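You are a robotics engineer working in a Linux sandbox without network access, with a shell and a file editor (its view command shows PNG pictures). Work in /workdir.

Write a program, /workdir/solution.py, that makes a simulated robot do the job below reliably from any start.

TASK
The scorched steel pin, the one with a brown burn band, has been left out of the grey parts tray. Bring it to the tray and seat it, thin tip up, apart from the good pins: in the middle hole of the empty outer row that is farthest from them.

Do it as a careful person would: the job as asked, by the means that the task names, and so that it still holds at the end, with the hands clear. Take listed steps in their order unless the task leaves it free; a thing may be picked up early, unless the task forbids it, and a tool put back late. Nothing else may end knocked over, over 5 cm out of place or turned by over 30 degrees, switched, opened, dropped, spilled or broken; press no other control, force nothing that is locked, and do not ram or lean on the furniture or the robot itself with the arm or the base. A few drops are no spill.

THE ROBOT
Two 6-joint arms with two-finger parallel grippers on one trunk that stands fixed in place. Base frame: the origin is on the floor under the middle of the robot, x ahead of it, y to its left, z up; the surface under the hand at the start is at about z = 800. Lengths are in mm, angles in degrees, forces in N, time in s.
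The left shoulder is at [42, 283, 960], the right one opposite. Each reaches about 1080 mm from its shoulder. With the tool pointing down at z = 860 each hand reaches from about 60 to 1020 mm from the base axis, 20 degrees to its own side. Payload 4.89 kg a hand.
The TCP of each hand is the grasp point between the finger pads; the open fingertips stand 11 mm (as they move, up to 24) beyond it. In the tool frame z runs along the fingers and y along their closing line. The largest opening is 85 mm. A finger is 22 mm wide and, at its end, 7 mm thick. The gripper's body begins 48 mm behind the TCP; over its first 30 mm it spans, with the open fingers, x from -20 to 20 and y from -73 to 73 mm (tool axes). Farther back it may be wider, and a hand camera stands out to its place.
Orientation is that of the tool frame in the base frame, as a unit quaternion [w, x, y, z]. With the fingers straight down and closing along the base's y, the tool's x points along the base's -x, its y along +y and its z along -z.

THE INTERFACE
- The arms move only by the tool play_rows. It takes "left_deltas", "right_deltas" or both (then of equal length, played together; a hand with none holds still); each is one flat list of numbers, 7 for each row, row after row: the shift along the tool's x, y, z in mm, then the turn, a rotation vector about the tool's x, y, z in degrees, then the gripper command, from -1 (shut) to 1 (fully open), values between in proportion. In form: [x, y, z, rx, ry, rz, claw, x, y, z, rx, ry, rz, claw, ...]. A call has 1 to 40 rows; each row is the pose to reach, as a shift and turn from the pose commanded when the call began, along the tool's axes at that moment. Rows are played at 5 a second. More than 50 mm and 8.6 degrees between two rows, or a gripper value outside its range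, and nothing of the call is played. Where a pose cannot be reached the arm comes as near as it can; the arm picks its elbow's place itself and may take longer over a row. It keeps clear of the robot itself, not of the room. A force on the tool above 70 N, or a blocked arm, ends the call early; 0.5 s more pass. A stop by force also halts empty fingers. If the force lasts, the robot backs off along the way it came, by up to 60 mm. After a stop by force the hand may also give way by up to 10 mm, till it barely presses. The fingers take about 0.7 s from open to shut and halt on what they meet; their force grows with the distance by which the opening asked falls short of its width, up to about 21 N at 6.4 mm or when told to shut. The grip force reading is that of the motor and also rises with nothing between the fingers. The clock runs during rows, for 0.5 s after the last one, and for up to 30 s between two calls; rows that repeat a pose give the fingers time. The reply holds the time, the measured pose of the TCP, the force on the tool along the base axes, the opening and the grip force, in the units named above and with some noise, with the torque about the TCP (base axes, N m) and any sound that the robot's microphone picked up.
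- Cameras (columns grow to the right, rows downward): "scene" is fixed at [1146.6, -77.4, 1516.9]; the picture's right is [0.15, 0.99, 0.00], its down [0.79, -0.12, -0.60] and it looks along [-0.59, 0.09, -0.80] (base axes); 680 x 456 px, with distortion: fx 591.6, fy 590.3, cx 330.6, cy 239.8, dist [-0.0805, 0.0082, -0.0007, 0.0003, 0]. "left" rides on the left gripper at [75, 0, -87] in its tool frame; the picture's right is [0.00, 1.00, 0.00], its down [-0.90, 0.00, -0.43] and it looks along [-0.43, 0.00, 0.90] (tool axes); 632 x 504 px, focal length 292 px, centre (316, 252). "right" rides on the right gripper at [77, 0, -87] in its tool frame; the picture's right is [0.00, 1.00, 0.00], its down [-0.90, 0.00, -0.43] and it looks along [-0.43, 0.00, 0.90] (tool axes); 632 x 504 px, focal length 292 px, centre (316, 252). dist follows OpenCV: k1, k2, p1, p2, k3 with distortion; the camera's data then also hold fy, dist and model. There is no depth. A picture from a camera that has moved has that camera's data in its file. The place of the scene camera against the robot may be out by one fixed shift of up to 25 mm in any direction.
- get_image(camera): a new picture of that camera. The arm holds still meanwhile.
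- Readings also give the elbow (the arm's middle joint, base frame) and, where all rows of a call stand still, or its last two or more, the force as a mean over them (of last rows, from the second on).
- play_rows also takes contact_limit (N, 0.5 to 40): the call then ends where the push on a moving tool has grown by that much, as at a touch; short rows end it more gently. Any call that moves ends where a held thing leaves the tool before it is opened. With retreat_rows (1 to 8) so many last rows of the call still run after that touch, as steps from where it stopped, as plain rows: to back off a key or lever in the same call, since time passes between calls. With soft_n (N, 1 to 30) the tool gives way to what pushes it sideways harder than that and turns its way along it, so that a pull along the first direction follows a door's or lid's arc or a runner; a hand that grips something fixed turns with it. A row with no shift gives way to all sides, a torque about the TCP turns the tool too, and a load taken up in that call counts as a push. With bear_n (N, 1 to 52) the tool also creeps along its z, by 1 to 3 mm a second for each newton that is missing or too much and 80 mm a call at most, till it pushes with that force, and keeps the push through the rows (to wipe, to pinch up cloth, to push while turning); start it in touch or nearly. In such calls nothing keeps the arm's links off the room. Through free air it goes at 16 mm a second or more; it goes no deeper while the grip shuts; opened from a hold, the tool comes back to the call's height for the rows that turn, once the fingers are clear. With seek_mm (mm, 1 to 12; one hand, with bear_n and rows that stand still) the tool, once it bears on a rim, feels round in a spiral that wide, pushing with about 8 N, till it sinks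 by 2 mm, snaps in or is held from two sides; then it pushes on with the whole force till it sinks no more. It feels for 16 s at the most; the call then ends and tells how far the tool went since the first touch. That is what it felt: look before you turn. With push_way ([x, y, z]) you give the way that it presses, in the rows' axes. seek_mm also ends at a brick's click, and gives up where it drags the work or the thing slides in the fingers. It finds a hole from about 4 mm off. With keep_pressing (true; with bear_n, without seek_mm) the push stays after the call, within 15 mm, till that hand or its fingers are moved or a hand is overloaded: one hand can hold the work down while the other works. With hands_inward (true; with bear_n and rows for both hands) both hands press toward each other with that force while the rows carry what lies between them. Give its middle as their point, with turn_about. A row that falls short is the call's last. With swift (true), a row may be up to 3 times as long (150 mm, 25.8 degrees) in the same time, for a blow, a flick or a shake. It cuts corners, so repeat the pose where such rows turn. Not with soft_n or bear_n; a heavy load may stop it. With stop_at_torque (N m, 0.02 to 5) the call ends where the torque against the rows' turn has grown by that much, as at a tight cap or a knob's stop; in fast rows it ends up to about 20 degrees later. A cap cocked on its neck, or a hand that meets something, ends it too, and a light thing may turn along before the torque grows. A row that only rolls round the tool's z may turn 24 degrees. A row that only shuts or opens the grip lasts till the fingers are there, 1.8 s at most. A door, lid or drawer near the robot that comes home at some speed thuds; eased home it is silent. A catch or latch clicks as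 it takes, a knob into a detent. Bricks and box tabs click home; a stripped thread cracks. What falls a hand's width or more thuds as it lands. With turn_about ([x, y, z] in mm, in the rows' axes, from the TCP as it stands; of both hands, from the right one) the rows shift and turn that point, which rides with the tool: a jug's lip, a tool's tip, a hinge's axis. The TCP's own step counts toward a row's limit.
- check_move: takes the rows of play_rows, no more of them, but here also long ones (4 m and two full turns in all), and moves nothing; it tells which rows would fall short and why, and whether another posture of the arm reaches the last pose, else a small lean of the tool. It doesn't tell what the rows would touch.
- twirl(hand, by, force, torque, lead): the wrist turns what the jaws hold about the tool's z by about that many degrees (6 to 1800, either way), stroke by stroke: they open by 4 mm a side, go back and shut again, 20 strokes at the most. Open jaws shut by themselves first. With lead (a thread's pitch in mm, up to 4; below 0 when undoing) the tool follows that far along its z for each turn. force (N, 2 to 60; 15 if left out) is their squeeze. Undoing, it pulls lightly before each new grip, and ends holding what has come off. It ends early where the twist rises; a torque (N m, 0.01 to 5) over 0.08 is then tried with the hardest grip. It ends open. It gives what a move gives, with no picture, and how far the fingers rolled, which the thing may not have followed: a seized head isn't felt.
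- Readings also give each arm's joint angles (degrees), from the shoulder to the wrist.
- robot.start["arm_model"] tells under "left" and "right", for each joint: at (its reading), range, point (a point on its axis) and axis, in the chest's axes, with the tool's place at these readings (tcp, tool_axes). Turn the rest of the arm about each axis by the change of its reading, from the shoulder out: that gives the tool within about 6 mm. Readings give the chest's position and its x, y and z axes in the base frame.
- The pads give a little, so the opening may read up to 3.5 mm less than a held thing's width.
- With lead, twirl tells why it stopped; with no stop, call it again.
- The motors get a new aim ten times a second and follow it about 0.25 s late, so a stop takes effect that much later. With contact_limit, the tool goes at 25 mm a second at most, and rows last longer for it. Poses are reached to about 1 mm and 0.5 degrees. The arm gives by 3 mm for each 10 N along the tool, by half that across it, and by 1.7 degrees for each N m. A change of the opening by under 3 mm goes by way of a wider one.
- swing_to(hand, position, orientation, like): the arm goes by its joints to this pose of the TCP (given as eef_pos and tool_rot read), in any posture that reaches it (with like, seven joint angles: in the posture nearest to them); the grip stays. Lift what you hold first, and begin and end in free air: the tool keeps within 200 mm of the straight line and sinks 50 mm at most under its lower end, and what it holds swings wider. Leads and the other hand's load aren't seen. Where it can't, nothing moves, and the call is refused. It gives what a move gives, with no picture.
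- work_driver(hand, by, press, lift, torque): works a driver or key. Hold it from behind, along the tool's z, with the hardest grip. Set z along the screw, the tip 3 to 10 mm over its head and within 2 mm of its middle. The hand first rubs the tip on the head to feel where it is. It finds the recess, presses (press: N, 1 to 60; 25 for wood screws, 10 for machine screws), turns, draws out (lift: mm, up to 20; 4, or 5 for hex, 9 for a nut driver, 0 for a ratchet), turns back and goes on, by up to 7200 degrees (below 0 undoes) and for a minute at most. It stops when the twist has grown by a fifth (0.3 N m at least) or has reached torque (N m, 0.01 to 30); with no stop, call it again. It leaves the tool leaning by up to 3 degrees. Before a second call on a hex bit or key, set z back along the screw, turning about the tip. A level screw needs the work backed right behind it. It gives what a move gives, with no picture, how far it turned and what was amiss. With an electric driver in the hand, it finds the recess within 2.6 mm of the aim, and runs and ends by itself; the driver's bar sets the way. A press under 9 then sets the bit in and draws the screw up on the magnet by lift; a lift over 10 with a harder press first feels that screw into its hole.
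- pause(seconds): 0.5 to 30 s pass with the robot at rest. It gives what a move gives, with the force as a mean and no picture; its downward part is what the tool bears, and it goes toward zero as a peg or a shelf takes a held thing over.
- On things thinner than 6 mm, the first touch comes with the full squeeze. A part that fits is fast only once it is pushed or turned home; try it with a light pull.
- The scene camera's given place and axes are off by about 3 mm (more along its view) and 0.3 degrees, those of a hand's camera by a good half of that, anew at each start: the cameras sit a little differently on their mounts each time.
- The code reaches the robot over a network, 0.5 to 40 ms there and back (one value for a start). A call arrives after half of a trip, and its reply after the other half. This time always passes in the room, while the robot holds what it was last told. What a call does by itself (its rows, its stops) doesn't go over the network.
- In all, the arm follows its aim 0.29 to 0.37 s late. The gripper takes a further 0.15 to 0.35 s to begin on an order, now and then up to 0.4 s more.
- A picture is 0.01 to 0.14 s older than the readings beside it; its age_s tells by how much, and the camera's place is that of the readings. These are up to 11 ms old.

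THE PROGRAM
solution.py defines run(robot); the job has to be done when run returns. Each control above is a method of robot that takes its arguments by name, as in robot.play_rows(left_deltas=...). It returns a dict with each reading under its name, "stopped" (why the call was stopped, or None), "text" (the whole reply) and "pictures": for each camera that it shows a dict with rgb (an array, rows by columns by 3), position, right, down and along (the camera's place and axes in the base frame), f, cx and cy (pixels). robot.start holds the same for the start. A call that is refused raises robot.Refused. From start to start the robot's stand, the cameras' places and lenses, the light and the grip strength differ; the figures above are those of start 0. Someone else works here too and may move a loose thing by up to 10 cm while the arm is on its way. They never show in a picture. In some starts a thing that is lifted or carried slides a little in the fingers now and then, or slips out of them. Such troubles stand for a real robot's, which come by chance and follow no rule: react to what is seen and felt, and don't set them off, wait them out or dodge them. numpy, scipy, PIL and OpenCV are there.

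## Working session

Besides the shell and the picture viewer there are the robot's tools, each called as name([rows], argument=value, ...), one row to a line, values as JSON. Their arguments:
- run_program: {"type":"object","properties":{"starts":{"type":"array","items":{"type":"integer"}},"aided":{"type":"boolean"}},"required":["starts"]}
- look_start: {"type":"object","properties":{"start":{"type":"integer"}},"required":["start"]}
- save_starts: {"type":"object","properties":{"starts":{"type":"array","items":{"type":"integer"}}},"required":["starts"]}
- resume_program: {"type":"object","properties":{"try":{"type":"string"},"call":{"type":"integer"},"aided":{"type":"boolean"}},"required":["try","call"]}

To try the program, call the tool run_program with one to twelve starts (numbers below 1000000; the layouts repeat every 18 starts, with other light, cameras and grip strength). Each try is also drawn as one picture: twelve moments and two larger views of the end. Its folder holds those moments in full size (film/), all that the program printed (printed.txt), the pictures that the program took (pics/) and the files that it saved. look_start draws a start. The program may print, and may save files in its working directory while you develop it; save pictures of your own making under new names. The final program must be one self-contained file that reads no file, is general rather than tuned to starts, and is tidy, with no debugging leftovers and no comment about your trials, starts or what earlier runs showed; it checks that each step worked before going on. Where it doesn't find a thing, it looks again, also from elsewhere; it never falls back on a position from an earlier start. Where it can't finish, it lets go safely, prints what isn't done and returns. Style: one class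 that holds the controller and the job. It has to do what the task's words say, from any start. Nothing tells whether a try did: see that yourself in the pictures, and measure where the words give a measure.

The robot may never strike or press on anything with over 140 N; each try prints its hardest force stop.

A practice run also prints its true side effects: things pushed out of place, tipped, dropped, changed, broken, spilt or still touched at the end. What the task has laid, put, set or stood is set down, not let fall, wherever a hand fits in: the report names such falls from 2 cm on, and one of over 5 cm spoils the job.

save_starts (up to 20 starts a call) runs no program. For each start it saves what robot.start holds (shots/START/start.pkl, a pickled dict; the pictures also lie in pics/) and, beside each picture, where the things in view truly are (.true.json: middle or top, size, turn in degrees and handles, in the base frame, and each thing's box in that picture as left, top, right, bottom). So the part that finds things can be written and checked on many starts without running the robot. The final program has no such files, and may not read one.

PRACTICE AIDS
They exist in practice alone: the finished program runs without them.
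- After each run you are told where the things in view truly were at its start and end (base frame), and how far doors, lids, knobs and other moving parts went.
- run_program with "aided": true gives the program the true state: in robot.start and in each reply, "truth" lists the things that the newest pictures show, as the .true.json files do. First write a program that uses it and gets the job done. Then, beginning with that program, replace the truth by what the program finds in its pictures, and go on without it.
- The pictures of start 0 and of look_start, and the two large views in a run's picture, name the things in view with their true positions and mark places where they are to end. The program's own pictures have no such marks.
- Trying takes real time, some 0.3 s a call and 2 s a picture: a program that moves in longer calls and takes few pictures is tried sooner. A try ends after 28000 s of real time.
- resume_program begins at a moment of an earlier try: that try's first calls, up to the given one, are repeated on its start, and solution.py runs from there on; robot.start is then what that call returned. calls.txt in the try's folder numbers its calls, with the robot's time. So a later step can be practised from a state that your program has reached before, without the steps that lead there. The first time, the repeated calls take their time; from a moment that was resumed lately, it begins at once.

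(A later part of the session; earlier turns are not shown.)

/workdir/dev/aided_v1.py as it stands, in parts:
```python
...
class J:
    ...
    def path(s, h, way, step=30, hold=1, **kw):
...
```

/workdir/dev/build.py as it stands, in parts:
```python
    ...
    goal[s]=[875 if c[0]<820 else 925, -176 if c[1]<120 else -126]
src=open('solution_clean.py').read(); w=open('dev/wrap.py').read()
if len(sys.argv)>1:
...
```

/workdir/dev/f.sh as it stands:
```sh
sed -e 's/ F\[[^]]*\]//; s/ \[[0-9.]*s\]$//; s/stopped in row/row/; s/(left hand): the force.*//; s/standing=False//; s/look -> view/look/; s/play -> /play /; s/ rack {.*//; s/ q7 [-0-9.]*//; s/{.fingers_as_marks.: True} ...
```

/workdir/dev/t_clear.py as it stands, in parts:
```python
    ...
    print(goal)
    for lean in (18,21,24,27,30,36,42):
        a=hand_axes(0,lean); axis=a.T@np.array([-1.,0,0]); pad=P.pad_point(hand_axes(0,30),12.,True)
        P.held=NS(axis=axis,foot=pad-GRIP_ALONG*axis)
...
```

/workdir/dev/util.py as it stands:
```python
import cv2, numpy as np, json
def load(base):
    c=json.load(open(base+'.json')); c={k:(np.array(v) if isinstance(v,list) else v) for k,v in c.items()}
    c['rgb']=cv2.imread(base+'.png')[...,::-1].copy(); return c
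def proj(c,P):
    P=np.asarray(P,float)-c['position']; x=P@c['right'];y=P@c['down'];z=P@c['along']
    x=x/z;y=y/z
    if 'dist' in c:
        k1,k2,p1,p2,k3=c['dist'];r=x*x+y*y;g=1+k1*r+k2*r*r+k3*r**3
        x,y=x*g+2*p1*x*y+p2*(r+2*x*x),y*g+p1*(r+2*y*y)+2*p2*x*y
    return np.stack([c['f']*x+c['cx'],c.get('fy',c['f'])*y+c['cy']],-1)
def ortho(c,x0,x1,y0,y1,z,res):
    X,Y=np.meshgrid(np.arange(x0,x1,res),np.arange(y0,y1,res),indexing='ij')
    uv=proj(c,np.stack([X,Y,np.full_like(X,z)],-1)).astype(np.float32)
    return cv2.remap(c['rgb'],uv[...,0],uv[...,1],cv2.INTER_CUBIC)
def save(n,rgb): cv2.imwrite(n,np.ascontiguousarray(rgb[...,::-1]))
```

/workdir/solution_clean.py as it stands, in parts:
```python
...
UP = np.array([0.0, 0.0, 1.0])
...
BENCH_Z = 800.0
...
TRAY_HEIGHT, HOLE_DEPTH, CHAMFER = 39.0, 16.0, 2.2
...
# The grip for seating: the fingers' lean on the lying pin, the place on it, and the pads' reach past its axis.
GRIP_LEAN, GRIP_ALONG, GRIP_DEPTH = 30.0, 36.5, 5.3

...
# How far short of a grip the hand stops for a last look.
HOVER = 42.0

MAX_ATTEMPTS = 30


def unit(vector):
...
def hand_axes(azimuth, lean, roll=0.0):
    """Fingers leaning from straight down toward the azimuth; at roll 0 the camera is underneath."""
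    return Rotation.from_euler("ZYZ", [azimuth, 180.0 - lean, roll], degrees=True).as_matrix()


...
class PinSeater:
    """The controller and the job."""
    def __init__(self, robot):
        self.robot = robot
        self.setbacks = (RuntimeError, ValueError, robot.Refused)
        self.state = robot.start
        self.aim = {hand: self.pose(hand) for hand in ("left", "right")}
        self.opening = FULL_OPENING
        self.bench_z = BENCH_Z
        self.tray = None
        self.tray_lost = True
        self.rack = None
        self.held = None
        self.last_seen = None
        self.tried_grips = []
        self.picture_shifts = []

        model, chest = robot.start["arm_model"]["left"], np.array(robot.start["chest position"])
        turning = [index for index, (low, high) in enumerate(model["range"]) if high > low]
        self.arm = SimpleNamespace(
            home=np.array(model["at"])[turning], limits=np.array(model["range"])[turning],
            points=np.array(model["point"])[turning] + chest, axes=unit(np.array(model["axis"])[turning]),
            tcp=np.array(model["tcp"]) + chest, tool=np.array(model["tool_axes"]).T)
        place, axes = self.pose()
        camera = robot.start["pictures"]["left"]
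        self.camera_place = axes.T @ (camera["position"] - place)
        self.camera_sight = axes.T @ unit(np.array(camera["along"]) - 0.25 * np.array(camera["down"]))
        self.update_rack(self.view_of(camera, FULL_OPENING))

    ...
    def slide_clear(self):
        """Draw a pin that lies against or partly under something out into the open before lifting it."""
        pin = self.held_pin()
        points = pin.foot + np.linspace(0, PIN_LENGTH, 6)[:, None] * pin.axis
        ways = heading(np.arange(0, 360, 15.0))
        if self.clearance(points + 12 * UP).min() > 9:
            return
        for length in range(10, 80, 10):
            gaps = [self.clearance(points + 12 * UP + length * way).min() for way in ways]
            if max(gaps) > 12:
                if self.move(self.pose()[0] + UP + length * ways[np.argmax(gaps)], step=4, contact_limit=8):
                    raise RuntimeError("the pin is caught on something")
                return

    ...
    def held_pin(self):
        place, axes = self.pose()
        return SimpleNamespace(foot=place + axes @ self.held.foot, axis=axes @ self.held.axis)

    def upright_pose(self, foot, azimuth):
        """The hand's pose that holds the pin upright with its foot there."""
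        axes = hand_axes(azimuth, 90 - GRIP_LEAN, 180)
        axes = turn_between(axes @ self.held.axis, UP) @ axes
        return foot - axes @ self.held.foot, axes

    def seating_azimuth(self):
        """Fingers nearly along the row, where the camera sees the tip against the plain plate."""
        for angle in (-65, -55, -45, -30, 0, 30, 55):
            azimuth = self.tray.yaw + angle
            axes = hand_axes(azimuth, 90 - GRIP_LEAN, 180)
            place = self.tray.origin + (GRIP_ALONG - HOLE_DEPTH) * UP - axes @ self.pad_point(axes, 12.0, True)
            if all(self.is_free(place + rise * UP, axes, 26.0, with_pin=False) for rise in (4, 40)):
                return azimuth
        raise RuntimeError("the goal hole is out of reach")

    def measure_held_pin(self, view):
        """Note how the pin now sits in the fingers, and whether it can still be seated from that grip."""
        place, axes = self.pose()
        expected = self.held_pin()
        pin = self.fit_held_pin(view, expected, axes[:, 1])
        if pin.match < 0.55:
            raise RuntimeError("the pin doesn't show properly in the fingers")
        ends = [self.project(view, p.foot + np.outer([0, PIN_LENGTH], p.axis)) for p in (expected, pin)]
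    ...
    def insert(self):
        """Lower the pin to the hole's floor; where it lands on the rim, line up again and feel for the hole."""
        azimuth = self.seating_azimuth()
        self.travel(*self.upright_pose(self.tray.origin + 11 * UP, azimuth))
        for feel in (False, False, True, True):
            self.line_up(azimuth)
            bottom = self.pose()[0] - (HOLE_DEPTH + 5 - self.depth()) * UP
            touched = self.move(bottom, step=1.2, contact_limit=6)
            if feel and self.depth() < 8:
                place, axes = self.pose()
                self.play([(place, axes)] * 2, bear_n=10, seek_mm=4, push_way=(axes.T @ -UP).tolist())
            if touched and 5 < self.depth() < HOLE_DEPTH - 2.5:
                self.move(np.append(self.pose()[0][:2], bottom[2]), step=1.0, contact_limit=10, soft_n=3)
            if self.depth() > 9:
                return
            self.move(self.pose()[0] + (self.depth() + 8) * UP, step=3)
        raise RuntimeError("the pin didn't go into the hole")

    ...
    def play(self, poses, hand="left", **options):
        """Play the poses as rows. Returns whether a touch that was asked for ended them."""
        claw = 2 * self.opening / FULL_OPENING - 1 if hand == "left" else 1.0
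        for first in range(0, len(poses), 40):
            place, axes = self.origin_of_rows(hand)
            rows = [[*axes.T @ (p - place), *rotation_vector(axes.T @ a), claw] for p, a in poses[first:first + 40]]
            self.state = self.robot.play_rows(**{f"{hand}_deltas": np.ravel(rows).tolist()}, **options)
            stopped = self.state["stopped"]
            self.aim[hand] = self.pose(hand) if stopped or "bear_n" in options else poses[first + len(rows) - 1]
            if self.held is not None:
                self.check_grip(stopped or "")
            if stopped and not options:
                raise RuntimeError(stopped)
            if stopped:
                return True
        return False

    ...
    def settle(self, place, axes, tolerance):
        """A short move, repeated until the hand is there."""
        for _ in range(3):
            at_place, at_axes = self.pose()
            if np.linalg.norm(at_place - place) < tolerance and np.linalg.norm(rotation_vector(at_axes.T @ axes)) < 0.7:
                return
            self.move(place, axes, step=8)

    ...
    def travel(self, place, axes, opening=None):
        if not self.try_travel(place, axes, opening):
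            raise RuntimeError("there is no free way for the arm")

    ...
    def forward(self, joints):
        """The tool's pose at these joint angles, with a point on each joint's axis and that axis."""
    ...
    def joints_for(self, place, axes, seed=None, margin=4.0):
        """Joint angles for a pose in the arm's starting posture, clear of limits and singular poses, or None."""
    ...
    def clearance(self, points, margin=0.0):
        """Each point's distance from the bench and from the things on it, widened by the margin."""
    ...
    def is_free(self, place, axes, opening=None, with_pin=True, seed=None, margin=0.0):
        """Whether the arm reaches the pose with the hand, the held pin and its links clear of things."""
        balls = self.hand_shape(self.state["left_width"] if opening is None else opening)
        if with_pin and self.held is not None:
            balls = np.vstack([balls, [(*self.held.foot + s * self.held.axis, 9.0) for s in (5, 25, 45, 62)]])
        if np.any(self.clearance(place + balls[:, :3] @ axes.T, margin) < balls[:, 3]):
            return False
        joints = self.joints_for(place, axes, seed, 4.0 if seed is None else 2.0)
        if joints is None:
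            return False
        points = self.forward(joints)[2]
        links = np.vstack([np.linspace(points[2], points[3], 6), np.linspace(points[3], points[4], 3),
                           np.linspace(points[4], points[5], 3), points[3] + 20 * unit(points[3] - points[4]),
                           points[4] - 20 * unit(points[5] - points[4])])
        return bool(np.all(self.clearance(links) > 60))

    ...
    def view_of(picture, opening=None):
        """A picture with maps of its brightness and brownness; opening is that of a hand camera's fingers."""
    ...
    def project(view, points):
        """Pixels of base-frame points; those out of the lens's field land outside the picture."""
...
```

```bash
cd /workdir && python3 - <<'E'
s=open('solution_clean.py').read()
def rep(a,b):
    global s
    assert s.count(a)==1,(s.count(a),a)
    s=s.replace(a,b)
rep("GRIP_LEAN, GRIP_ALONG, GRIP_DEPTH = 30.0, 36.5, 5.3","GRIP_LEAN, GRIP_ALONG, GRIP_DEPTH = 33.0, 36.5, 5.3")
rep("""HOVER = 42.0
""","""HOVER = 42.0

# How far the middle lines of the forearm and the wrist keep from things.
LINK_ROOM = 78.0
""")
rep("""        self.bench_z = BENCH_Z
        self.tray = None
""","""        self.link_room = LINK_ROOM
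        self.bench_z = BENCH_Z
        self.tray = None
""")
rep('''        raise RuntimeError("the goal hole is out of reach")
''','''        raise RuntimeError("the goal hole is out of reach")

    def pose_over_goal(self, rise, azimuth):
        """The pose with the pin's foot that far over the goal, provided the arm has room down to the hole's floor."""
        place, axes = self.upright_pose(self.tray.origin, azimuth)
        if not self.links_are_free(place - HOLE_DEPTH * UP, axes):
            raise RuntimeError("the arm has no room to seat the pin as it now sits in the fingers")
        return place + rise * UP, axes
''')
rep("""            pin = self.held_pin()
            if np.linalg.norm((pin.foot - self.tray.origin)[:2]) < 1.0 and pin.axis[2] > np.cos(np.radians(1.5)):
                return
            self.settle(*self.upright_pose(self.tray.origin + 7 * UP, azimuth), 0.9)
""","""            pin, over_goal = self.held_pin(), self.pose_over_goal(7, azimuth)
            if np.linalg.norm((pin.foot - self.tray.origin)[:2]) < 1.0 and pin.axis[2] > np.cos(np.radians(1.5)):
                return
            self.settle(*over_goal, 0.9)
""")
rep("self.travel(*self.upright_pose(self.tray.origin + 11 * UP, azimuth))","self.travel(*self.pose_over_goal(11, azimuth))")
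rep("""            if stopped and not options:
                raise RuntimeError(stopped)
""","""            if stopped and "blocked" in stopped:
                self.link_room += 8
                raise RuntimeError(stopped)
            if stopped and not options:
                raise RuntimeError(stopped)
""")
rep("""        if np.any(self.clearance(place + balls[:, :3] @ axes.T, margin) < balls[:, 3]):
            return False
        joints = self.joints_for(place, axes, seed, 4.0 if seed is None else 2.0)
""","""        clear = np.all(self.clearance(place + balls[:, :3] @ axes.T, margin) >= balls[:, 3])
        return bool(clear) and self.links_are_free(place, axes, seed)

    def links_are_free(self, place, axes, seed=None):
        joints = self.joints_for(place, axes, seed, 4.0 if seed is None else 2.0)
""")
rep("return bool(np.all(self.clearance(links) > 60))","return bool(np.all(self.clearance(links) > self.link_room))")
open('solution_clean.py','w').write(s)
E
sed -i 's/hand_axes(0,30),12/hand_axes(0,GRIP_LEAN),12/; s/(18,21,24,27,30,36,42)/(24,27,28,29,30,33,36,42,45)/' dev/t_clear.py; python3 dev/t_clear.py; head -20 dev/cover2.txt; cat dev/t_cover.py; grep -h "blocked" runs/0*/log.txt runs/0*/printed.txt | cut -c1-330; grep -l "blocked" runs/0*/log.txt runs/0*/printed.txt
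```

```text
(875, -126)
 lean 24  -65:  54/  1 x749 -55:  49/  1 x726 -45:  50/  1 x705 -38:  --       -30:  --       -15:  --       0:  66/  1 x664 30:  --       55:  --      
 lean 27  -65:  70/  2 x748 -55:  64/  2 x725 -45:  64/  2 x705 -38:  --       -30:  --       -15:  --       0:  82/  2 x665 30:  --       55:  --      
 lean 28  -65:  75/  2 x747 -55:  69/  2 x725 -45:  69/  2 x705 -38:  --       -30:  --       -15:  --       0:  88/  2 x665 30:  --       55:  --      
 lean 29  -65:  81/  2 x747 -55:  74/  2 x725 -45:  74/  2 x705 -38:  --       -30:  --       -15:  --       0:  93/  2 x666 30:  --       55:  --      
 lean 30  -65:  86/  2 x747 -55:  80/  2 x725 -45:  79/  2 x705 -38:  --       -30:  --       -15:  --       0:  99/  2 x667 30: 131/  2 x688 55:  --      
 lean 33  -65: 101/  2 x747 -55:  95/  2 x725 -45:  94/  2 x706 -38:  --       -30:  --       -15:  --       0: 115/  2 x669 30: 143/  2 x691 55:  --      
 lean 36  -65: 117/  3 x748 -55: 110/  3 x727 -45: 109/  3 x708 -38: 114/  3 x698 -30:  --       -15:  --       0: 131/  3 x672 30: 150/  3 x695 55:  --      
 lean 42  -65: 130/  4 x751 -55: 137/  4 x731 -45: 138/  4 x714 -38: 142/  4 x704 -30:  --       -15: 156/  4 x684 0: 162/  4 x681 30:  --       55:  --      
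 lean 45  -65: 136/  4 x754 -55: 142/  4 x735 -45: 148/  4 x718 -38: 153/  4 x709 -30:  --       -15: 165/  4 x689 0: 168/  4 x687 30:  --       55:  --      
(925, -176)
 lean 24  -65:  52/  1 x807 -55:  48/  1 x783 -45:  48/  1 x760 -38:  --       -30:  --       -15:  --       0:  66/  1 x716 30:  --       55:  --      
 lean 27  -65:  68/  2 x805 -55:  63/  2 x782 -45:  63/  2 x760 -38:  --       -30:  --       -15:  --       0:  83/  2 x716 30:  --       55:  --      
 lean 28  -65:  74/  2 x805 -55:  69/  2 x781 -45:  68/  2 x760 -38:  --       -30:  --       -15:  --       0:  88/  2 x717 30:  --       55:  --      
 lean 29  -65:  79/  2 x805 -55:  74/  2 x781 -45:  73/  2 x761 -38:  --       -30:  --       -15:  --       0:  94/  2 x718 30:  --       55:  --      
 lean 30  -65:  84/  2 x805 -55:  79/  2 x781 -45:  78/  2 x761 -38:  --       -30:  --       -15:  --       0:  99/  2 x718 30:  --       55:  --      
 lean 33  -65: 100/  2 x804 -55:  94/  2 x782 -45:  93/  2 x762 -38:  --       -30:  --       -15:  --       0: 115/  2 x721 30:  --       55:  --      
 lean 36  -65: 115/  3 x805 -55: 109/  3 x783 -45: 108/  3 x764 -38:  --       -30:  --       -15: 126/  3 x728 0: 131/  3 x724 30:  --       55:  --      
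 lean 42  -65: 130/  4 x808 -55: 137/  4 x787 -45: 137/  4 x770 -38:  --       -30:  --       -15: 157/  4 x737 0:  --       30:  --       55:  --      
 lean 45  -65: 136/  4 x810 -55: 142/  4 x791 -45: 148/  4 x773 -38: 153/  4 x763 -30:  --       -15: 165/  4 x742 0:  --       30:  --       55:  --      
(925, -126)
 lean 24  -65:  54/  1 x797 -55:  49/  1 x773 -45:  51/  1 x752 -38:  --       -30:  --       -15:  --       0:  65/  1 x710 30:  --       55:  --      
 lean 27  -65:  70/  2 x795 -55:  65/  2 x772 -45:  65/  2 x751 -38:  --       -30:  --       -15:  --       0:  82/  2 x711 30:  --       55:  --      
 lean 28  -65:  76/  2 x795 -55:  70/  2 x772 -45:  70/  2 x751 -38:  --       -30:  --       -15:  --       0:  87/  2 x711 30:  --       55:  --      
 lean 29  -65:  81/  2 x794 -55:  75/  2 x772 -45:  75/  2 x752 -38:  --       -30:  --       -15:  --       0:  93/  2 x712 30:  --       55:  --      
 lean 30  -65:  86/  2 x794 -55:  80/  2 x772 -45:  80/  2 x752 -38:  --       -30:  --       -15:  --       0:  98/  2 x713 30:  --       55:  --      
 lean 33  -65: 102/  2 x794 -55:  95/  2 x772 -45:  95/  2 x753 -38: 102/  2 x742 -30:  --       -15:  --       0: 114/  2 x715 30:  --       55:  --      
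 lean 36  -65: 117/  3 x795 -55: 110/  3 x774 -45: 109/  3 x755 -38: 115/  3 x744 -30:  --       -15:  --       0: 130/  3 x718 30:  --       55:  --      
 lean 42  -65: 130/  4 x798 -55: 137/  4 x778 -45: 139/  4 x761 -38: 143/  4 x751 -30:  --       -15:  --       0: 161/  4 x727 30:  --       55:  --      
 lean 45  -65: 136/  4 x801 -55: 142/  4 x781 -45: 148/  4 x765 -38: 153/  4 x755 -30:  --       -15:  --       0: 168/  4 x733 30:  --       55:  --      
0 845 1.0
0 806 0.92
1 845 0.62
1 806 0.9
2 845 0.98
2 806 0.95
[   0.  -36.   29.  806. -134.] [276, 0] 29
[   0.  -45.  -78.  806. -137.] [284, 0] 11
[  0. -38. -39. 806.  36.] [216, 0] 10
[  0. -28.  70. 806. -76.] !the hand has no room to grip the pin where it lies[] 18
[  0. -25. -79. 806. 117.] !the hand has no room to grip the pin where it lies[] 19
[   0.  -46.  -22.  806. -132.] [276, 0] 11
[   0.  -51.  -79.  806. -139.] [220, 0] 9
[  0. -26. -62. 806.  92.] !the hand has no room to grip the pin where it lies[] 18
[  1.  42.   6. 845.  -0.] [304, 2, 0] 15
[   1.   13.  -65.  845. -130.] !the hand has no room to grip the pin where it lies[] 20
[  1.  20.  -8. 845. -82.] [196, 2, 0] 9
[  1.   6.  -6. 845. -84.] [188, 2, 0] 11
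[   1.  -10.  -31.  845. -109.] [268, 2, 0] 11
[  1.  44.   8. 845.   8.] !the hand has no room to grip the pin where it lies[] 24
import sys; sys.path[:0]=['dev','.']
from t_plan import *
def samples(n=40):
    rng=np.random.default_rng(1); out=[]
    for L in range(3):
        k=0
        while k<n:
            yaw=rng.uniform(-180,180); m=np.array([rng.uniform(-10,35),rng.uniform(-40,40)])+32.5*heading(yaw)[:2]
            if m[0]>-10: out.append((L,*m,845.,yaw)); k+=1
        k=0
        while k<n:
            yaw=rng.uniform(-180,180); m=np.array([-15.5-rng.uniform(6,70),rng.uniform(-100,130)])
            if m[0]+abs(32.5*heading(yaw)[0])<-15.5+10: out.append((L,*m,806.,yaw)); k+=1
    return out
def arm(P,hand):
    model,chest=D['arm_model'][hand],np.array(D['chest position']); t=[0,1,3,4,5,6]
    P.arm=NS(home=np.array(model['at'])[t],limits=np.array(model['range'])[t],points=np.array(model['point'])[t]+chest,axes=unit(np.array(model['axis'])[t]),tcp=np.array(model['tcp'])+chest,tool=np.array(model['tool_axes']).T)
def can(P,pin,skews):
    for sk in skews:
        for g in P.grips(pin):
            if g.for_seating or (sk and g.width!=12) or g.opening==22 and sk: continue
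            c=pin.foot+g.along*pin.axis; R=rotation(sk*UP); ax=R@g.axes; pl=c+R@(g.place-c); op=g.opening+(8 if sk else 0)
            if all(P.is_free(pl+b*UP,ax,op,margin=-1) for b in(HOVER,3,20)): return True
    return False
def cover(a):
    L,x,y,z,yaw=a; g=GO[L]; ax=heading(float(yaw)); pin=NS(foot=np.array([g[0]+x,g[1]+y,z])-32.5*ax,axis=ax,standing=False)
    P=Sim(g,pin); P.tray=P.spot_tray(None)
    a=can(P,pin,[0]); b=a or can(P,pin,[20,-20,35,-35]); arm(P,'right'); c=a or can(P,pin,[0]); d=b or c or can(P,pin,[20,-20,35,-35])
    return a,b,c,d
if __name__=='__main__':
    A=samples(); R=np.array(Pool(2).map(cover,A,4)); A=np.array(A)
    print('           now skew right both')
    for L in range(3):
        for z in(845,806): m=(A[:,0]==L)&(A[:,3]==z); print(L,z,R[m].mean(0).round(2))
    for a,r in zip(A,R):
        if not r[1]: print(a.round(0),r.astype(int))
110.7 play -> True n=29 rows=23 {'contact_limit': 3} at [764.0, 108.2, 834.5] F[0.6, 0.7, -0.5] w11.7 q7 164.8 stopped in row 6 (left hand): the arm was blocked (forearm on somethin [0.0s]
238.4 play -> True n=74 rows=23 {'contact_limit': 3} at [765.3, 107.4, 834.2] F[-0.7, 0.0, -0.8] w11.7 q7 164.8 stopped in row 7 (left hand): the arm was blocked (forearm on somethin [0.0s]
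2.7 right [ 795. -246.  989.] err [-3.9 -1.1  0.8] [-0.3  1.3 -0.5] [0.3, 0.1, 0.2] 85.1 0.0 stopped in row 10 (right hand): the arm was blocked; the commanded pose is now the measured one []
{'t': 52.5, 'left_eef_pos': [865.9, -106.4, 878.0], 'left_tool_rot': [0.287, 0.704, -0.449, 0.47], 'left_wrist_force': [-2.3, -0.5, -1.9], 'left_joint angles': [14.8, 68.3, 0.0, 57.3, 182.5, 46.0, 154.5], 'left_width': 11.9, 'stopped': 'stopped in row 23 (left hand): the arm was blocked (forearm on something outside); the comman
{'t': 77.3, 'left_eef_pos': [874.7, -109.3, 885.9], 'left_tool_rot': [0.285, 0.696, -0.447, 0.485], 'left_wrist_force': [0.2, -0.5, -1.2], 'left_joint angles': [14.9, 69.5, 0.0, 54.7, 183.4, 46.0, 155.3], 'left_width': 11.9, 'stopped': 'stopped in row 18 (left hand): the arm was blocked (forearm on something outside); the comman
{'t': 85.4, 'left_eef_pos': [880.1, -109.3, 903.2], 'left_tool_rot': [0.279, 0.686, -0.449, 0.5], 'left_wrist_force': [0.0, -0.4, -1.1], 'left_joint angles': [14.8, 69.2, 0.0, 53.5, 184.1, 46.2, 155.2], 'left_width': 11.9, 'stopped': 'stopped in row 11 (left hand): the arm was blocked (forearm on something outside); the commande
runs/017_start204/log.txt
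runs/004_start1/printed.txt
runs/021_start408/printed.txt
runs/022_start408/printed.txt
runs/023_start408/printed.txt
```

```bash
cd /workdir && sed -n '/staged/,$p' runs/017_start204/log.txt | sh dev/f.sh | head -75; ls runs/017_start204/pics | grep left.png | tr '\n' ' '; grep -n "" runs/017_start204/log.txt | sed -n '20,60p' | sh dev/f.sh
```

```text
======== staged
186.8 play False n=53 rows=2 {} at [601.6, 203.3, 1037.8] w85.5 
187.8 play False n=54 rows=2 {} at [601.6, 203.3, 1037.8] w85.5 
191.9 play False n=55 rows=17 {} at [858.7, -90.5, 991.9] w85.5 
191.9 look () {} n=56 w=85.5 shifts= TRUE [891.0, -66.0, 846.0] 80.0 90
191.9 spot_tray -> {origin=[874.1,-128.1,840.7] yaw=0.98 first_filled_row=6} 
191.9 find_tray -> None {origin=[874.1,-128.1,840.7] yaw=0.98 first_filled_row=6}
191.9 spot_pin -> None 
191.9 spot_pin -> {foot=[919.1,-79.3,846.7] axis=[-0.98,0.2,0.0] match=0.7780964 } 
196.5 play False n=57 rows=6 {} at [880.5, -71.9, 961.7] w85.5 
196.5 update_tray -> True {origin=[875.0,-127.9,840.8] yaw=0.97 first_filled_row=6}
196.5 look () {} n=58 w=85.5 shifts= TRUE [891.0, -66.0, 846.0] 80.0 90
196.5 spot_pin -> {foot=[922.9,-74.1,846.8] axis=[-0.98,0.18,-0.0] match=0.7988964 } 
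196.5 choose_grip -> {place=[889.3,-76.6,863.2] along=24.00 width=12.00 opening=44.50 for_seating=False rank=1} 
205.1 play False n=59 rows=28 {} at [888.8, -76.8, 905.4] w45.3 
205.1 update_tray -> False {origin=[875.0,-127.9,840.8] yaw=0.97 first_filled_row=6}
205.1 look () M n=60 w=45.3 shifts=[] TRUE [891.0, -66.0, 846.0] 80.0 90
205.1 spot_pin -> {foot=[919.8,-72.2,846.8] axis=[-0.98,0.18,-0.0] match=0.83631074 } 
205.1 choose_grip -> {place=[886.2,-74.9,863.2] along=24.00 width=12.00 opening=44.50 for_seating=False rank=1} 
208.5 play False n=61 rows=2 {} at [886.8, -74.6, 905.1] w45.3 
210.9 play False n=62 rows=9 {'contact_limit': 4} at [886.1, -75.0, 868.0] w45.3 
213.7 play True n=63 rows=18 {'contact_limit': 3} at [886.4, -75.3, 860.4] w45.3 row 12 
214.7 play False n=64 rows=2 {} at [885.5, -74.6, 862.5] w45.3 
214.7 update_tray -> False {origin=[875.0,-127.9,840.8] yaw=0.97 first_filled_row=6}
214.7 look () M n=65 w=45.3 shifts=[] TRUE [891.0, -66.0, 846.0] 80.0 90
216.3 play False n=66 rows=2 {} at [887.3, -74.8, 862.9] w45.3 
217.3 play False n=67 rows=2 {} at [886.4, -75.6, 862.7] w45.3 
218.4 play False n=68 rows=2 {} at [887.1, -74.9, 862.7] w45.3 
218.4 close_in -> {foot=[920.4,-72.4,846.1] axis=[-0.98,0.18,-0.0] match=0.7138815 } 
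220.6 play False n=69 rows=5 {} at [887.1, -74.8, 863.0] w11.7 
222.2 play False n=70 rows=5 {} at [887.2, -74.9, 887.6] w11.7 
234.6 play False n=72 rows=53 {} at [763.6, 107.3, 844.1] w11.7 
236.7 play False n=73 rows=7 {'contact_limit': 3} at [763.7, 107.4, 832.0] w11.7 
238.4 play True n=74 rows=23 {'contact_limit': 3} at [765.3, 107.4, 834.2] w11.7 row 7 (left hand): the arm was blocked (forearm on somethin
240.4 play False n=75 rows=5 {} at [765.4, 107.3, 834.8] w25.3 
242.0 play False n=76 rows=5 {} at [766.3, 108.1, 872.0] w25.3 
242.0 lay_down -> None 
248.4 play False n=77 rows=28 {} at [785.4, 107.4, 948.4] w85.0 
248.4 update_tray -> False {origin=[875.0,-127.9,840.8] yaw=0.97 first_filled_row=6}
248.4 look () {} n=78 w=85.0 shifts= TRUE [775.0, 102.0, 806.0] 56.0 90
248.4 spot_pin -> {foot=[802.4,82.3,806.0] axis=[-0.83,0.56,0.0] match=0.7939525 } 
248.4 choose_grip -> {place=[767.6,105.7,827.3] along=36.50 width=12.00 opening=32.00 for_seating=True rank=0} 
252.9 play False n=79 rows=11 {} at [767.7, 106.5, 870.6] w31.6 
252.9 update_tray -> False {origin=[875.0,-127.9,840.8] yaw=0.97 first_filled_row=6}
252.9 look () M n=80 w=31.6 shifts=['[-4.2,3.0]'] TRUE [775.0, 102.0, 806.0] 56.0 90
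252.9 spot_pin -> {foot=[800.8,85.4,806.0] axis=[-0.83,0.56,0.0] match=0.84480774 } 
252.9 choose_grip -> {place=[766.0,108.7,827.3] along=36.50 width=12.00 opening=32.00 for_seating=True rank=0} 
255.1 play False n=81 rows=2 {} at [766.1, 107.9, 868.6] w31.6 
256.1 play False n=82 rows=2 {} at [765.9, 109.3, 869.6] w31.6 
258.6 play False n=83 rows=9 {'contact_limit': 4} at [766.7, 108.9, 831.4] w31.6 
261.1 play True n=84 rows=18 {'contact_limit': 3} at [766.0, 108.1, 825.7] w31.6 row 10 
262.1 play False n=85 rows=2 {} at [766.1, 109.6, 827.6] w31.6 
262.1 update_tray -> False {origin=[875.0,-127.9,840.8] yaw=0.97 first_filled_row=6}
262.1 look () M n=86 w=31.6 shifts=['[-4.2,3.0]', '[-4.6,3.0]'] TRUE [775.0, 102.0, 806.0] 56.0 90
263.4 play False n=87 rows=2 {} at [765.8, 108.2, 827.5] w31.6 
263.4 close_in -> {foot=[800.9,85.1,806.0] axis=[-0.83,0.56,0.0] match=0.75821376 } 
265.6 play False n=88 rows=5 {} at [765.7, 108.3, 827.4] w11.7 
267.2 play False n=89 rows=5 {} at [765.7, 108.3, 853.4] w11.7 
274.3 play False n=90 rows=31 {} at [760.4, -50.7, 855.4] w11.7 
274.3 turn_upright -> None 
274.3 update_tray -> True {origin=[872.9,-125.3,841.8] yaw=1.01 first_filled_row=6}
274.3 look () {} n=91 w=11.7 shifts= TRUE [770.0, -70.0, 845.0] -89.0 0
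274.3 fit_held_pin -> {foot=[769.1,-69.8,813.1] axis=[-0.01,0.01,1.0] match=0.87315947} 
274.3 measure_held_pin -> None {foot=[-26.0,0.6,39.4] axis=[0.86,-0.0,-0.52] width=11.70} foot-goal [-103.8,55.5,-28.7]
278.1 play False n=92 rows=9 {} at [864.0, -106.8, 896.3] w11.7 
278.1 update_tray -> True {origin=[873.8,-125.6,841.5] yaw=0.92 first_filled_row=6}
278.1 look () {} n=93 w=11.7 shifts= TRUE [873.0, -126.0, 885.0] -89.0 1
278.1 fit_held_pin -> {foot=[872.7,-125.2,853.9] axis=[0.0,0.0,1.0] match=0.8780358} 
278.1 measure_held_pin -> None {foot=[-25.9,0.5,39.3] axis=[0.86,-0.0,-0.52] width=11.70} foot-goal [-1.2,0.3,12.3]
280.4 play False n=94 rows=2 {} at [864.9, -107.6, 891.1] w11.7 
280.4 update_tray -> True {origin=[873.5,-125.8,841.4] yaw=0.91 first_filled_row=6}
280.4 look () {} n=95 w=11.7 shifts= TRUE [874.0, -127.0, 880.0] -89.0 1
280.4 fit_held_pin -> {foot=[873.3,-126.2,849.1] axis=[-0.0,0.01,1.0] match=0.8603347} 
280.4 measure_held_pin -> None {foot=[-25.7,0.5,39.2] axis=[0.86,-0.0,-0.52] width=11.70} foot-goal [-0.1,-0.4,7.5]
280.4 line_up -> None {foot=[-25.7,0.5,39.2] axis=[0.86,-0.0,-0.52] width=11.70} foot-goal [-0.1,-0.4,7.5]
000_left.png 005_left.png 007_left.png 010_left.png 015_left.png 017_left.png 020_left.png 025_left.png 043_left.png 046_left.png 052_left.png 066_left.png 070_left.png 073_left.png 075_left.png 081_left.png 097_left.png 099_left.png 106_left.png 111_left.png 114_left.png 116_left.png 121_left.png 20:39.1 update_tray -> False {origin=[874.1,-127.6,840.6] yaw=0.97 first_filled_row=6}
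21:39.1 look () {} n=12 w=85.2 shifts= TRUE [723.0, 201.0, 806.0] 90.0 90
22:39.1 spot_pin -> {foot=[755.5,198.8,806.0] axis=[-1.0,0.04,0.0] match=0.7717886 } 
23:42.8 play False n=13 rows=6 {} at [744.9, 200.5, 917.9] w85.2 
24:42.8 update_tray -> False {origin=[874.1,-127.6,840.6] yaw=0.97 first_filled_row=6}
25:42.8 look () {} n=14 w=85.2 shifts= TRUE [723.0, 201.0, 806.0] 90.0 90
26:42.8 spot_pin -> {foot=[754.7,201.4,806.0] axis=[-1.0,0.0,0.0] match=0.8110769 } 
27:42.8 choose_grip -> {place=[722.1,192.9,822.4] along=24.00 width=12.00 opening=62.50 for_seating=True rank=0} 
28:63.6 play False n=15 rows=25 {} at [722.7, 192.3, 864.6] w62.3 
29:63.6 update_tray -> False {origin=[874.1,-127.6,840.6] yaw=0.97 first_filled_row=6}
30:63.6 look () M n=16 w=62.3 shifts=['[-3.2,2.0]', '[-4.2,7.0]'] TRUE [723.0, 201.0, 806.0] 90.0 90
31:63.6 spot_pin -> {foot=[755.5,201.3,806.0] axis=[-1.0,-0.0,0.0] match=0.85282063 } 
32:63.6 choose_grip -> {place=[722.9,192.6,822.4] along=24.00 width=12.00 opening=62.50 for_seating=True rank=0} 
33:81.2 play False n=17 rows=9 {'contact_limit': 4} at [723.4, 193.2, 826.9] w62.3 
34:84.3 play True n=18 rows=18 {'contact_limit': 3} at [723.3, 192.8, 818.6] w62.3 row 12 
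35:85.3 play False n=19 rows=2 {} at [722.6, 192.2, 823.1] w62.3 
36:85.3 update_tray -> False {origin=[874.1,-127.6,840.6] yaw=0.97 first_filled_row=6}
37:85.3 look () M n=20 w=62.3 shifts=['[-4.2,7.0]', '[-4.1,6.5]'] TRUE [723.0, 201.0, 806.0] 90.0 90
38:86.9 play False n=21 rows=2 {} at [723.2, 193.0, 822.3] w62.3 
39:86.9 close_in -> {foot=[755.8,201.7,806.2] axis=[-1.0,-0.0,0.0] match=0.78511024 } 
40:89.5 play False n=22 rows=5 {} at [722.8, 192.6, 824.5] w11.7 
41:92.0 play False n=23 rows=9 {'contact_limit': 8} at [722.9, 163.7, 824.3] w11.7 
42:93.6 play False n=24 rows=5 {} at [722.6, 163.3, 848.0] w11.7 
43:95.2 play False n=25 rows=5 {} at [722.7, 163.5, 873.0] w11.7 
44:107.1 play False n=27 rows=51 {} at [762.4, 108.0, 843.4] w11.7 
45:109.1 play False n=28 rows=7 {'contact_limit': 3} at [762.8, 108.0, 831.8] w11.7 
46:110.7 play True n=29 rows=23 {'contact_limit': 3} at [764.0, 108.2, 834.5] w11.7 row 6 (left hand): the arm was blocked (forearm on somethin
47:112.9 play False n=30 rows=5 {} at [764.3, 107.7, 834.5] w25.5 
48:114.5 play False n=31 rows=5 {} at [764.5, 108.3, 871.1] w25.5 
49:114.5 lay_down -> None 
50:120.9 play False n=32 rows=28 {} at [785.0, 108.3, 951.3] w85.1 
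51:120.9 update_tray -> True {origin=[870.1,-124.4,838.6] yaw=1.01 first_filled_row=6}
52:120.9 look () {} n=33 w=85.1 shifts= TRUE [769.0, 105.0, 806.0] 55.0 90
53:120.9 spot_pin -> {foot=[791.0,87.1,806.0] axis=[-0.82,0.57,0.0] match=0.7914372 } 
54:120.9 choose_grip -> {place=[756.5,110.8,827.3] along=36.50 width=12.00 opening=32.00 for_seating=True rank=0} 
55:139.6 play False n=34 rows=11 {} at [755.4, 110.6, 869.6] w32.1 
56:139.6 update_tray -> False {origin=[870.1,-124.4,838.6] yaw=1.01 first_filled_row=6}
57:139.6 look () M n=35 w=32.1 shifts=['[-4.1,6.5]', '[-4.1,2.5]'] TRUE [769.0, 105.0, 806.0] 55.0 90
58:139.6 spot_pin -> {foot=[793.5,88.2,805.9] axis=[-0.83,0.56,0.0] match=0.8339695 } 
59:139.6 choose_grip -> {place=[758.8,111.6,827.3] along=36.50 width=12.00 opening=32.00 for_seating=True rank=0} 
60:156.3 play False n=36 rows=2 {} at [758.9, 111.5, 868.6] w32.1 
```

```bash
cd /workdir && cat > dev/t_blk.py <<'E'
import sys,json,pickle,glob,numpy as np
sys.path[:0]=['dev','.']
import solution_clean as S
from solution_clean import *
from types import SimpleNamespace as NS
np.set_printoptions(suppress=True)
D=pickle.load(open('shots/204/start.pkl','rb')); P=S.PinSeater(NS(start=D,Refused=KeyError))
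for az in (10,-80):
  for roll in (0,180):
    for z in (832,829):
        j=P.joints_for(np.array([764,107.5,z]),hand_axes(az,60,roll),margin=0)
        if j is not None: print(az,roll,z,j.round(0),P.forward(j)[2][2:].round(0).tolist())
D=pickle.load(open('shots/408/start.pkl','rb')); P=S.PinSeater(NS(start=D,Refused=KeyError))
for J,tcp in (([14.8, 68.3, 57.3, 182.5, 46.0, 154.5],[865.9, -106.4, 878.0]),([14.9, 69.5, 54.7, 183.4, 46.0, 155.3],[874.7, -109.3, 885.9]),([14.8, 69.2, 53.5, 184.1, 46.2, 155.2],[880.1, -109.3, 903.2])):
    f=P.forward(np.array(J)); print(f[0].round(0),tcp,f[2][2:].round(0).tolist())
E
python3 dev/t_blk.py; ls runs/018_start408/film
```

```text
10 0 832 [ 22.  54.  97. 206. 118.  18.] [[374.0, 284.0, 1211.0], [554.0, 210.0, 871.0], [505.0, 93.0, 871.0], [643.0, 86.0, 903.0]]
10 0 829 [ 22.  54.  97. 206. 118.  18.] [[376.0, 283.0, 1209.0], [554.0, 210.0, 868.0], [505.0, 93.0, 868.0], [643.0, 86.0, 900.0]]
10 180 832 [  22.   54.   97.  206.  118. -162.] [[374.0, 283.0, 1211.0], [554.0, 210.0, 870.0], [505.0, 93.0, 870.0], [643.0, 86.0, 903.0]]
10 180 829 [  22.   54.   97.  206.  118. -162.] [[376.0, 283.0, 1209.0], [554.0, 210.0, 867.0], [505.0, 93.0, 867.0], [643.0, 86.0, 900.0]]
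-80 0 832 [ -2.  49.  92. 155.  31. -75.] [[382.0, 426.0, 1238.0], [625.0, 437.0, 931.0], [630.0, 310.0, 931.0], [743.0, 229.0, 903.0]]
-80 0 829 [ -2.  49.  92. 155.  31. -75.] [[383.0, 427.0, 1236.0], [625.0, 437.0, 928.0], [630.0, 310.0, 928.0], [743.0, 229.0, 900.0]]
-80 180 832 [ -2.  49.  92. 154.  31. 105.] [[382.0, 426.0, 1238.0], [625.0, 437.0, 931.0], [630.0, 310.0, 931.0], [743.0, 229.0, 903.0]]
-80 180 829 [ -2.  49.  92. 155.  31. 105.] [[383.0, 427.0, 1236.0], [625.0, 437.0, 928.0], [630.0, 310.0, 928.0], [743.0, 229.0, 900.0]]
[ 867. -106.  878.] [865.9, -106.4, 878.0] [[440.0, 312.0, 1117.0], [748.0, 231.0, 889.0], [716.0, 108.0, 889.0], [809.0, 12.0, 933.0]]
[ 874. -109.  885.] [874.7, -109.3, 885.9] [[443.0, 311.0, 1109.0], [756.0, 227.0, 889.0], [724.0, 105.0, 889.0], [815.0, 8.0, 938.0]]
[ 881. -109.  903.] [880.1, -109.3, 903.2] [[443.0, 312.0, 1111.0], [762.0, 227.0, 899.0], [729.0, 105.0, 899.0], [819.0, 9.0, 952.0]]
00_0s.png
01_17s.png
02_23s.png
03_38s.png
04_54s.png
05_71s.png
06_77s.png
07_92s.png
08_110s.png
09_123s.png
10_134s.png
11_142s.png
```

View /workdir/runs/018_start408/film.png

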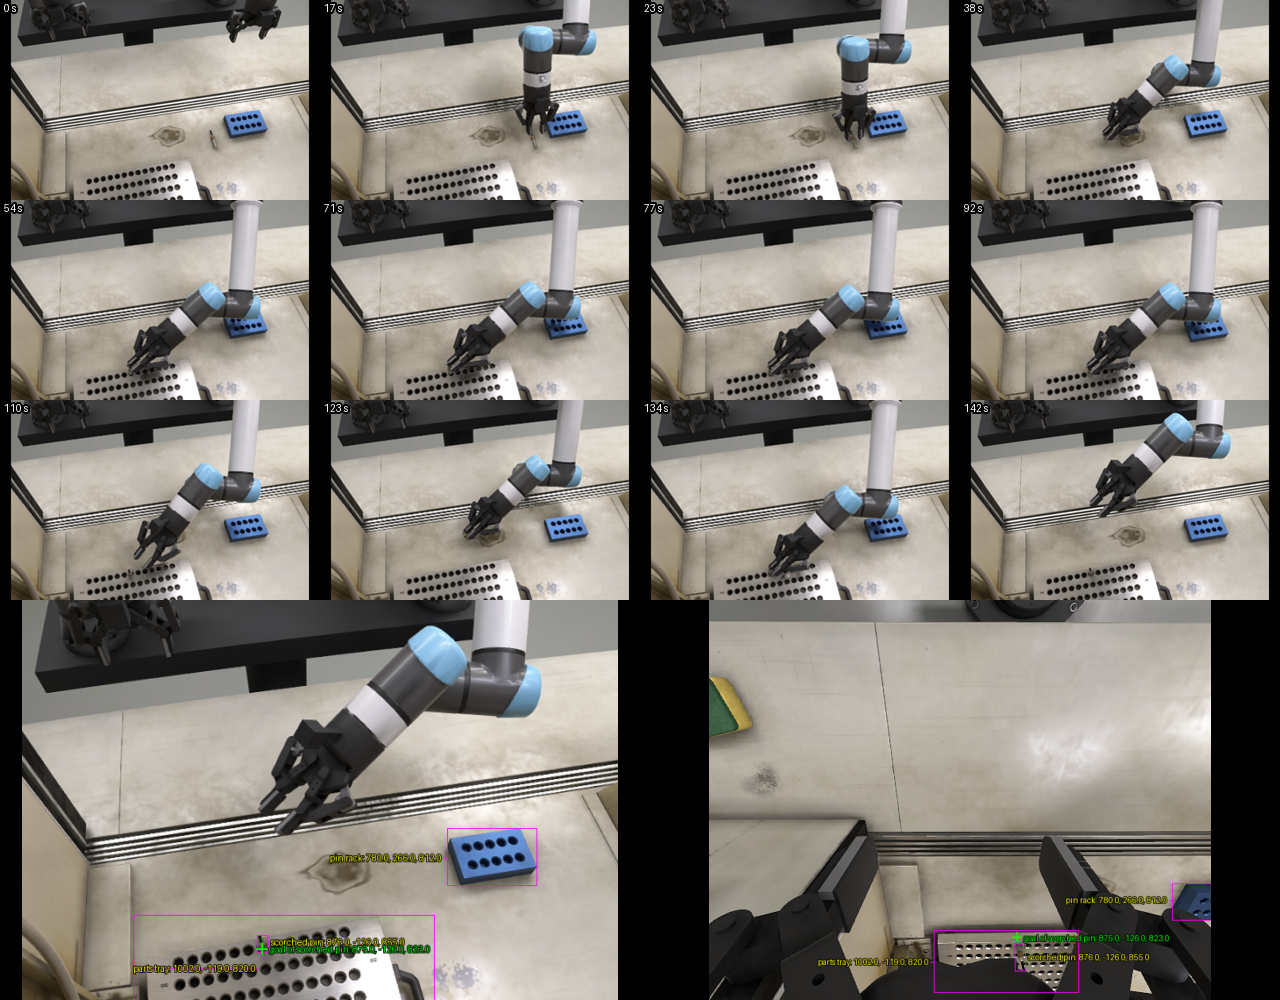

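```bash
cd /workdir && cat > dev/t_rail.py <<'E'
import sys,json,pickle,glob,numpy as np
sys.path[:0]=['dev','.']
from solution_clean import *
from util import load
from PIL import Image,ImageDraw
out=[]
for f in ('runs/018_start408/pics/024_left','shots/408/pics/000_left','shots/408/pics/000_scene'):
    c=load(f); v=PinSeater.view_of(c,None); im=Image.open(f+'.png').convert('RGB'); k=2; im=im.resize((im.width*k,im.height*k),Image.BICUBIC); d=ImageDraw.Draw(im)
    for x in range(560,720,20):
        for y in (-330,-150,100):
            p=(PinSeater.project(v,np.array([[x,y,800.],[x,y,810.]]))+.5)*k
            d.line([tuple(p[0]),tuple(p[1])],fill='red',width=2); d.text(tuple(p[0]+2),str(x),fill='blue')
    out.append(im)
W=Image.new('RGB',(1700,1008)); W.paste(out[0].crop((764,0,1264,1008)),(0,0)); W.paste(out[1].crop((0,200,1264,704)),(500,0)); W.paste(out[2].crop((100,330,1360,730)),(500,520)); W.save('dev/a.png')
E
python3 dev/t_rail.py
```

```text
(no output)
```

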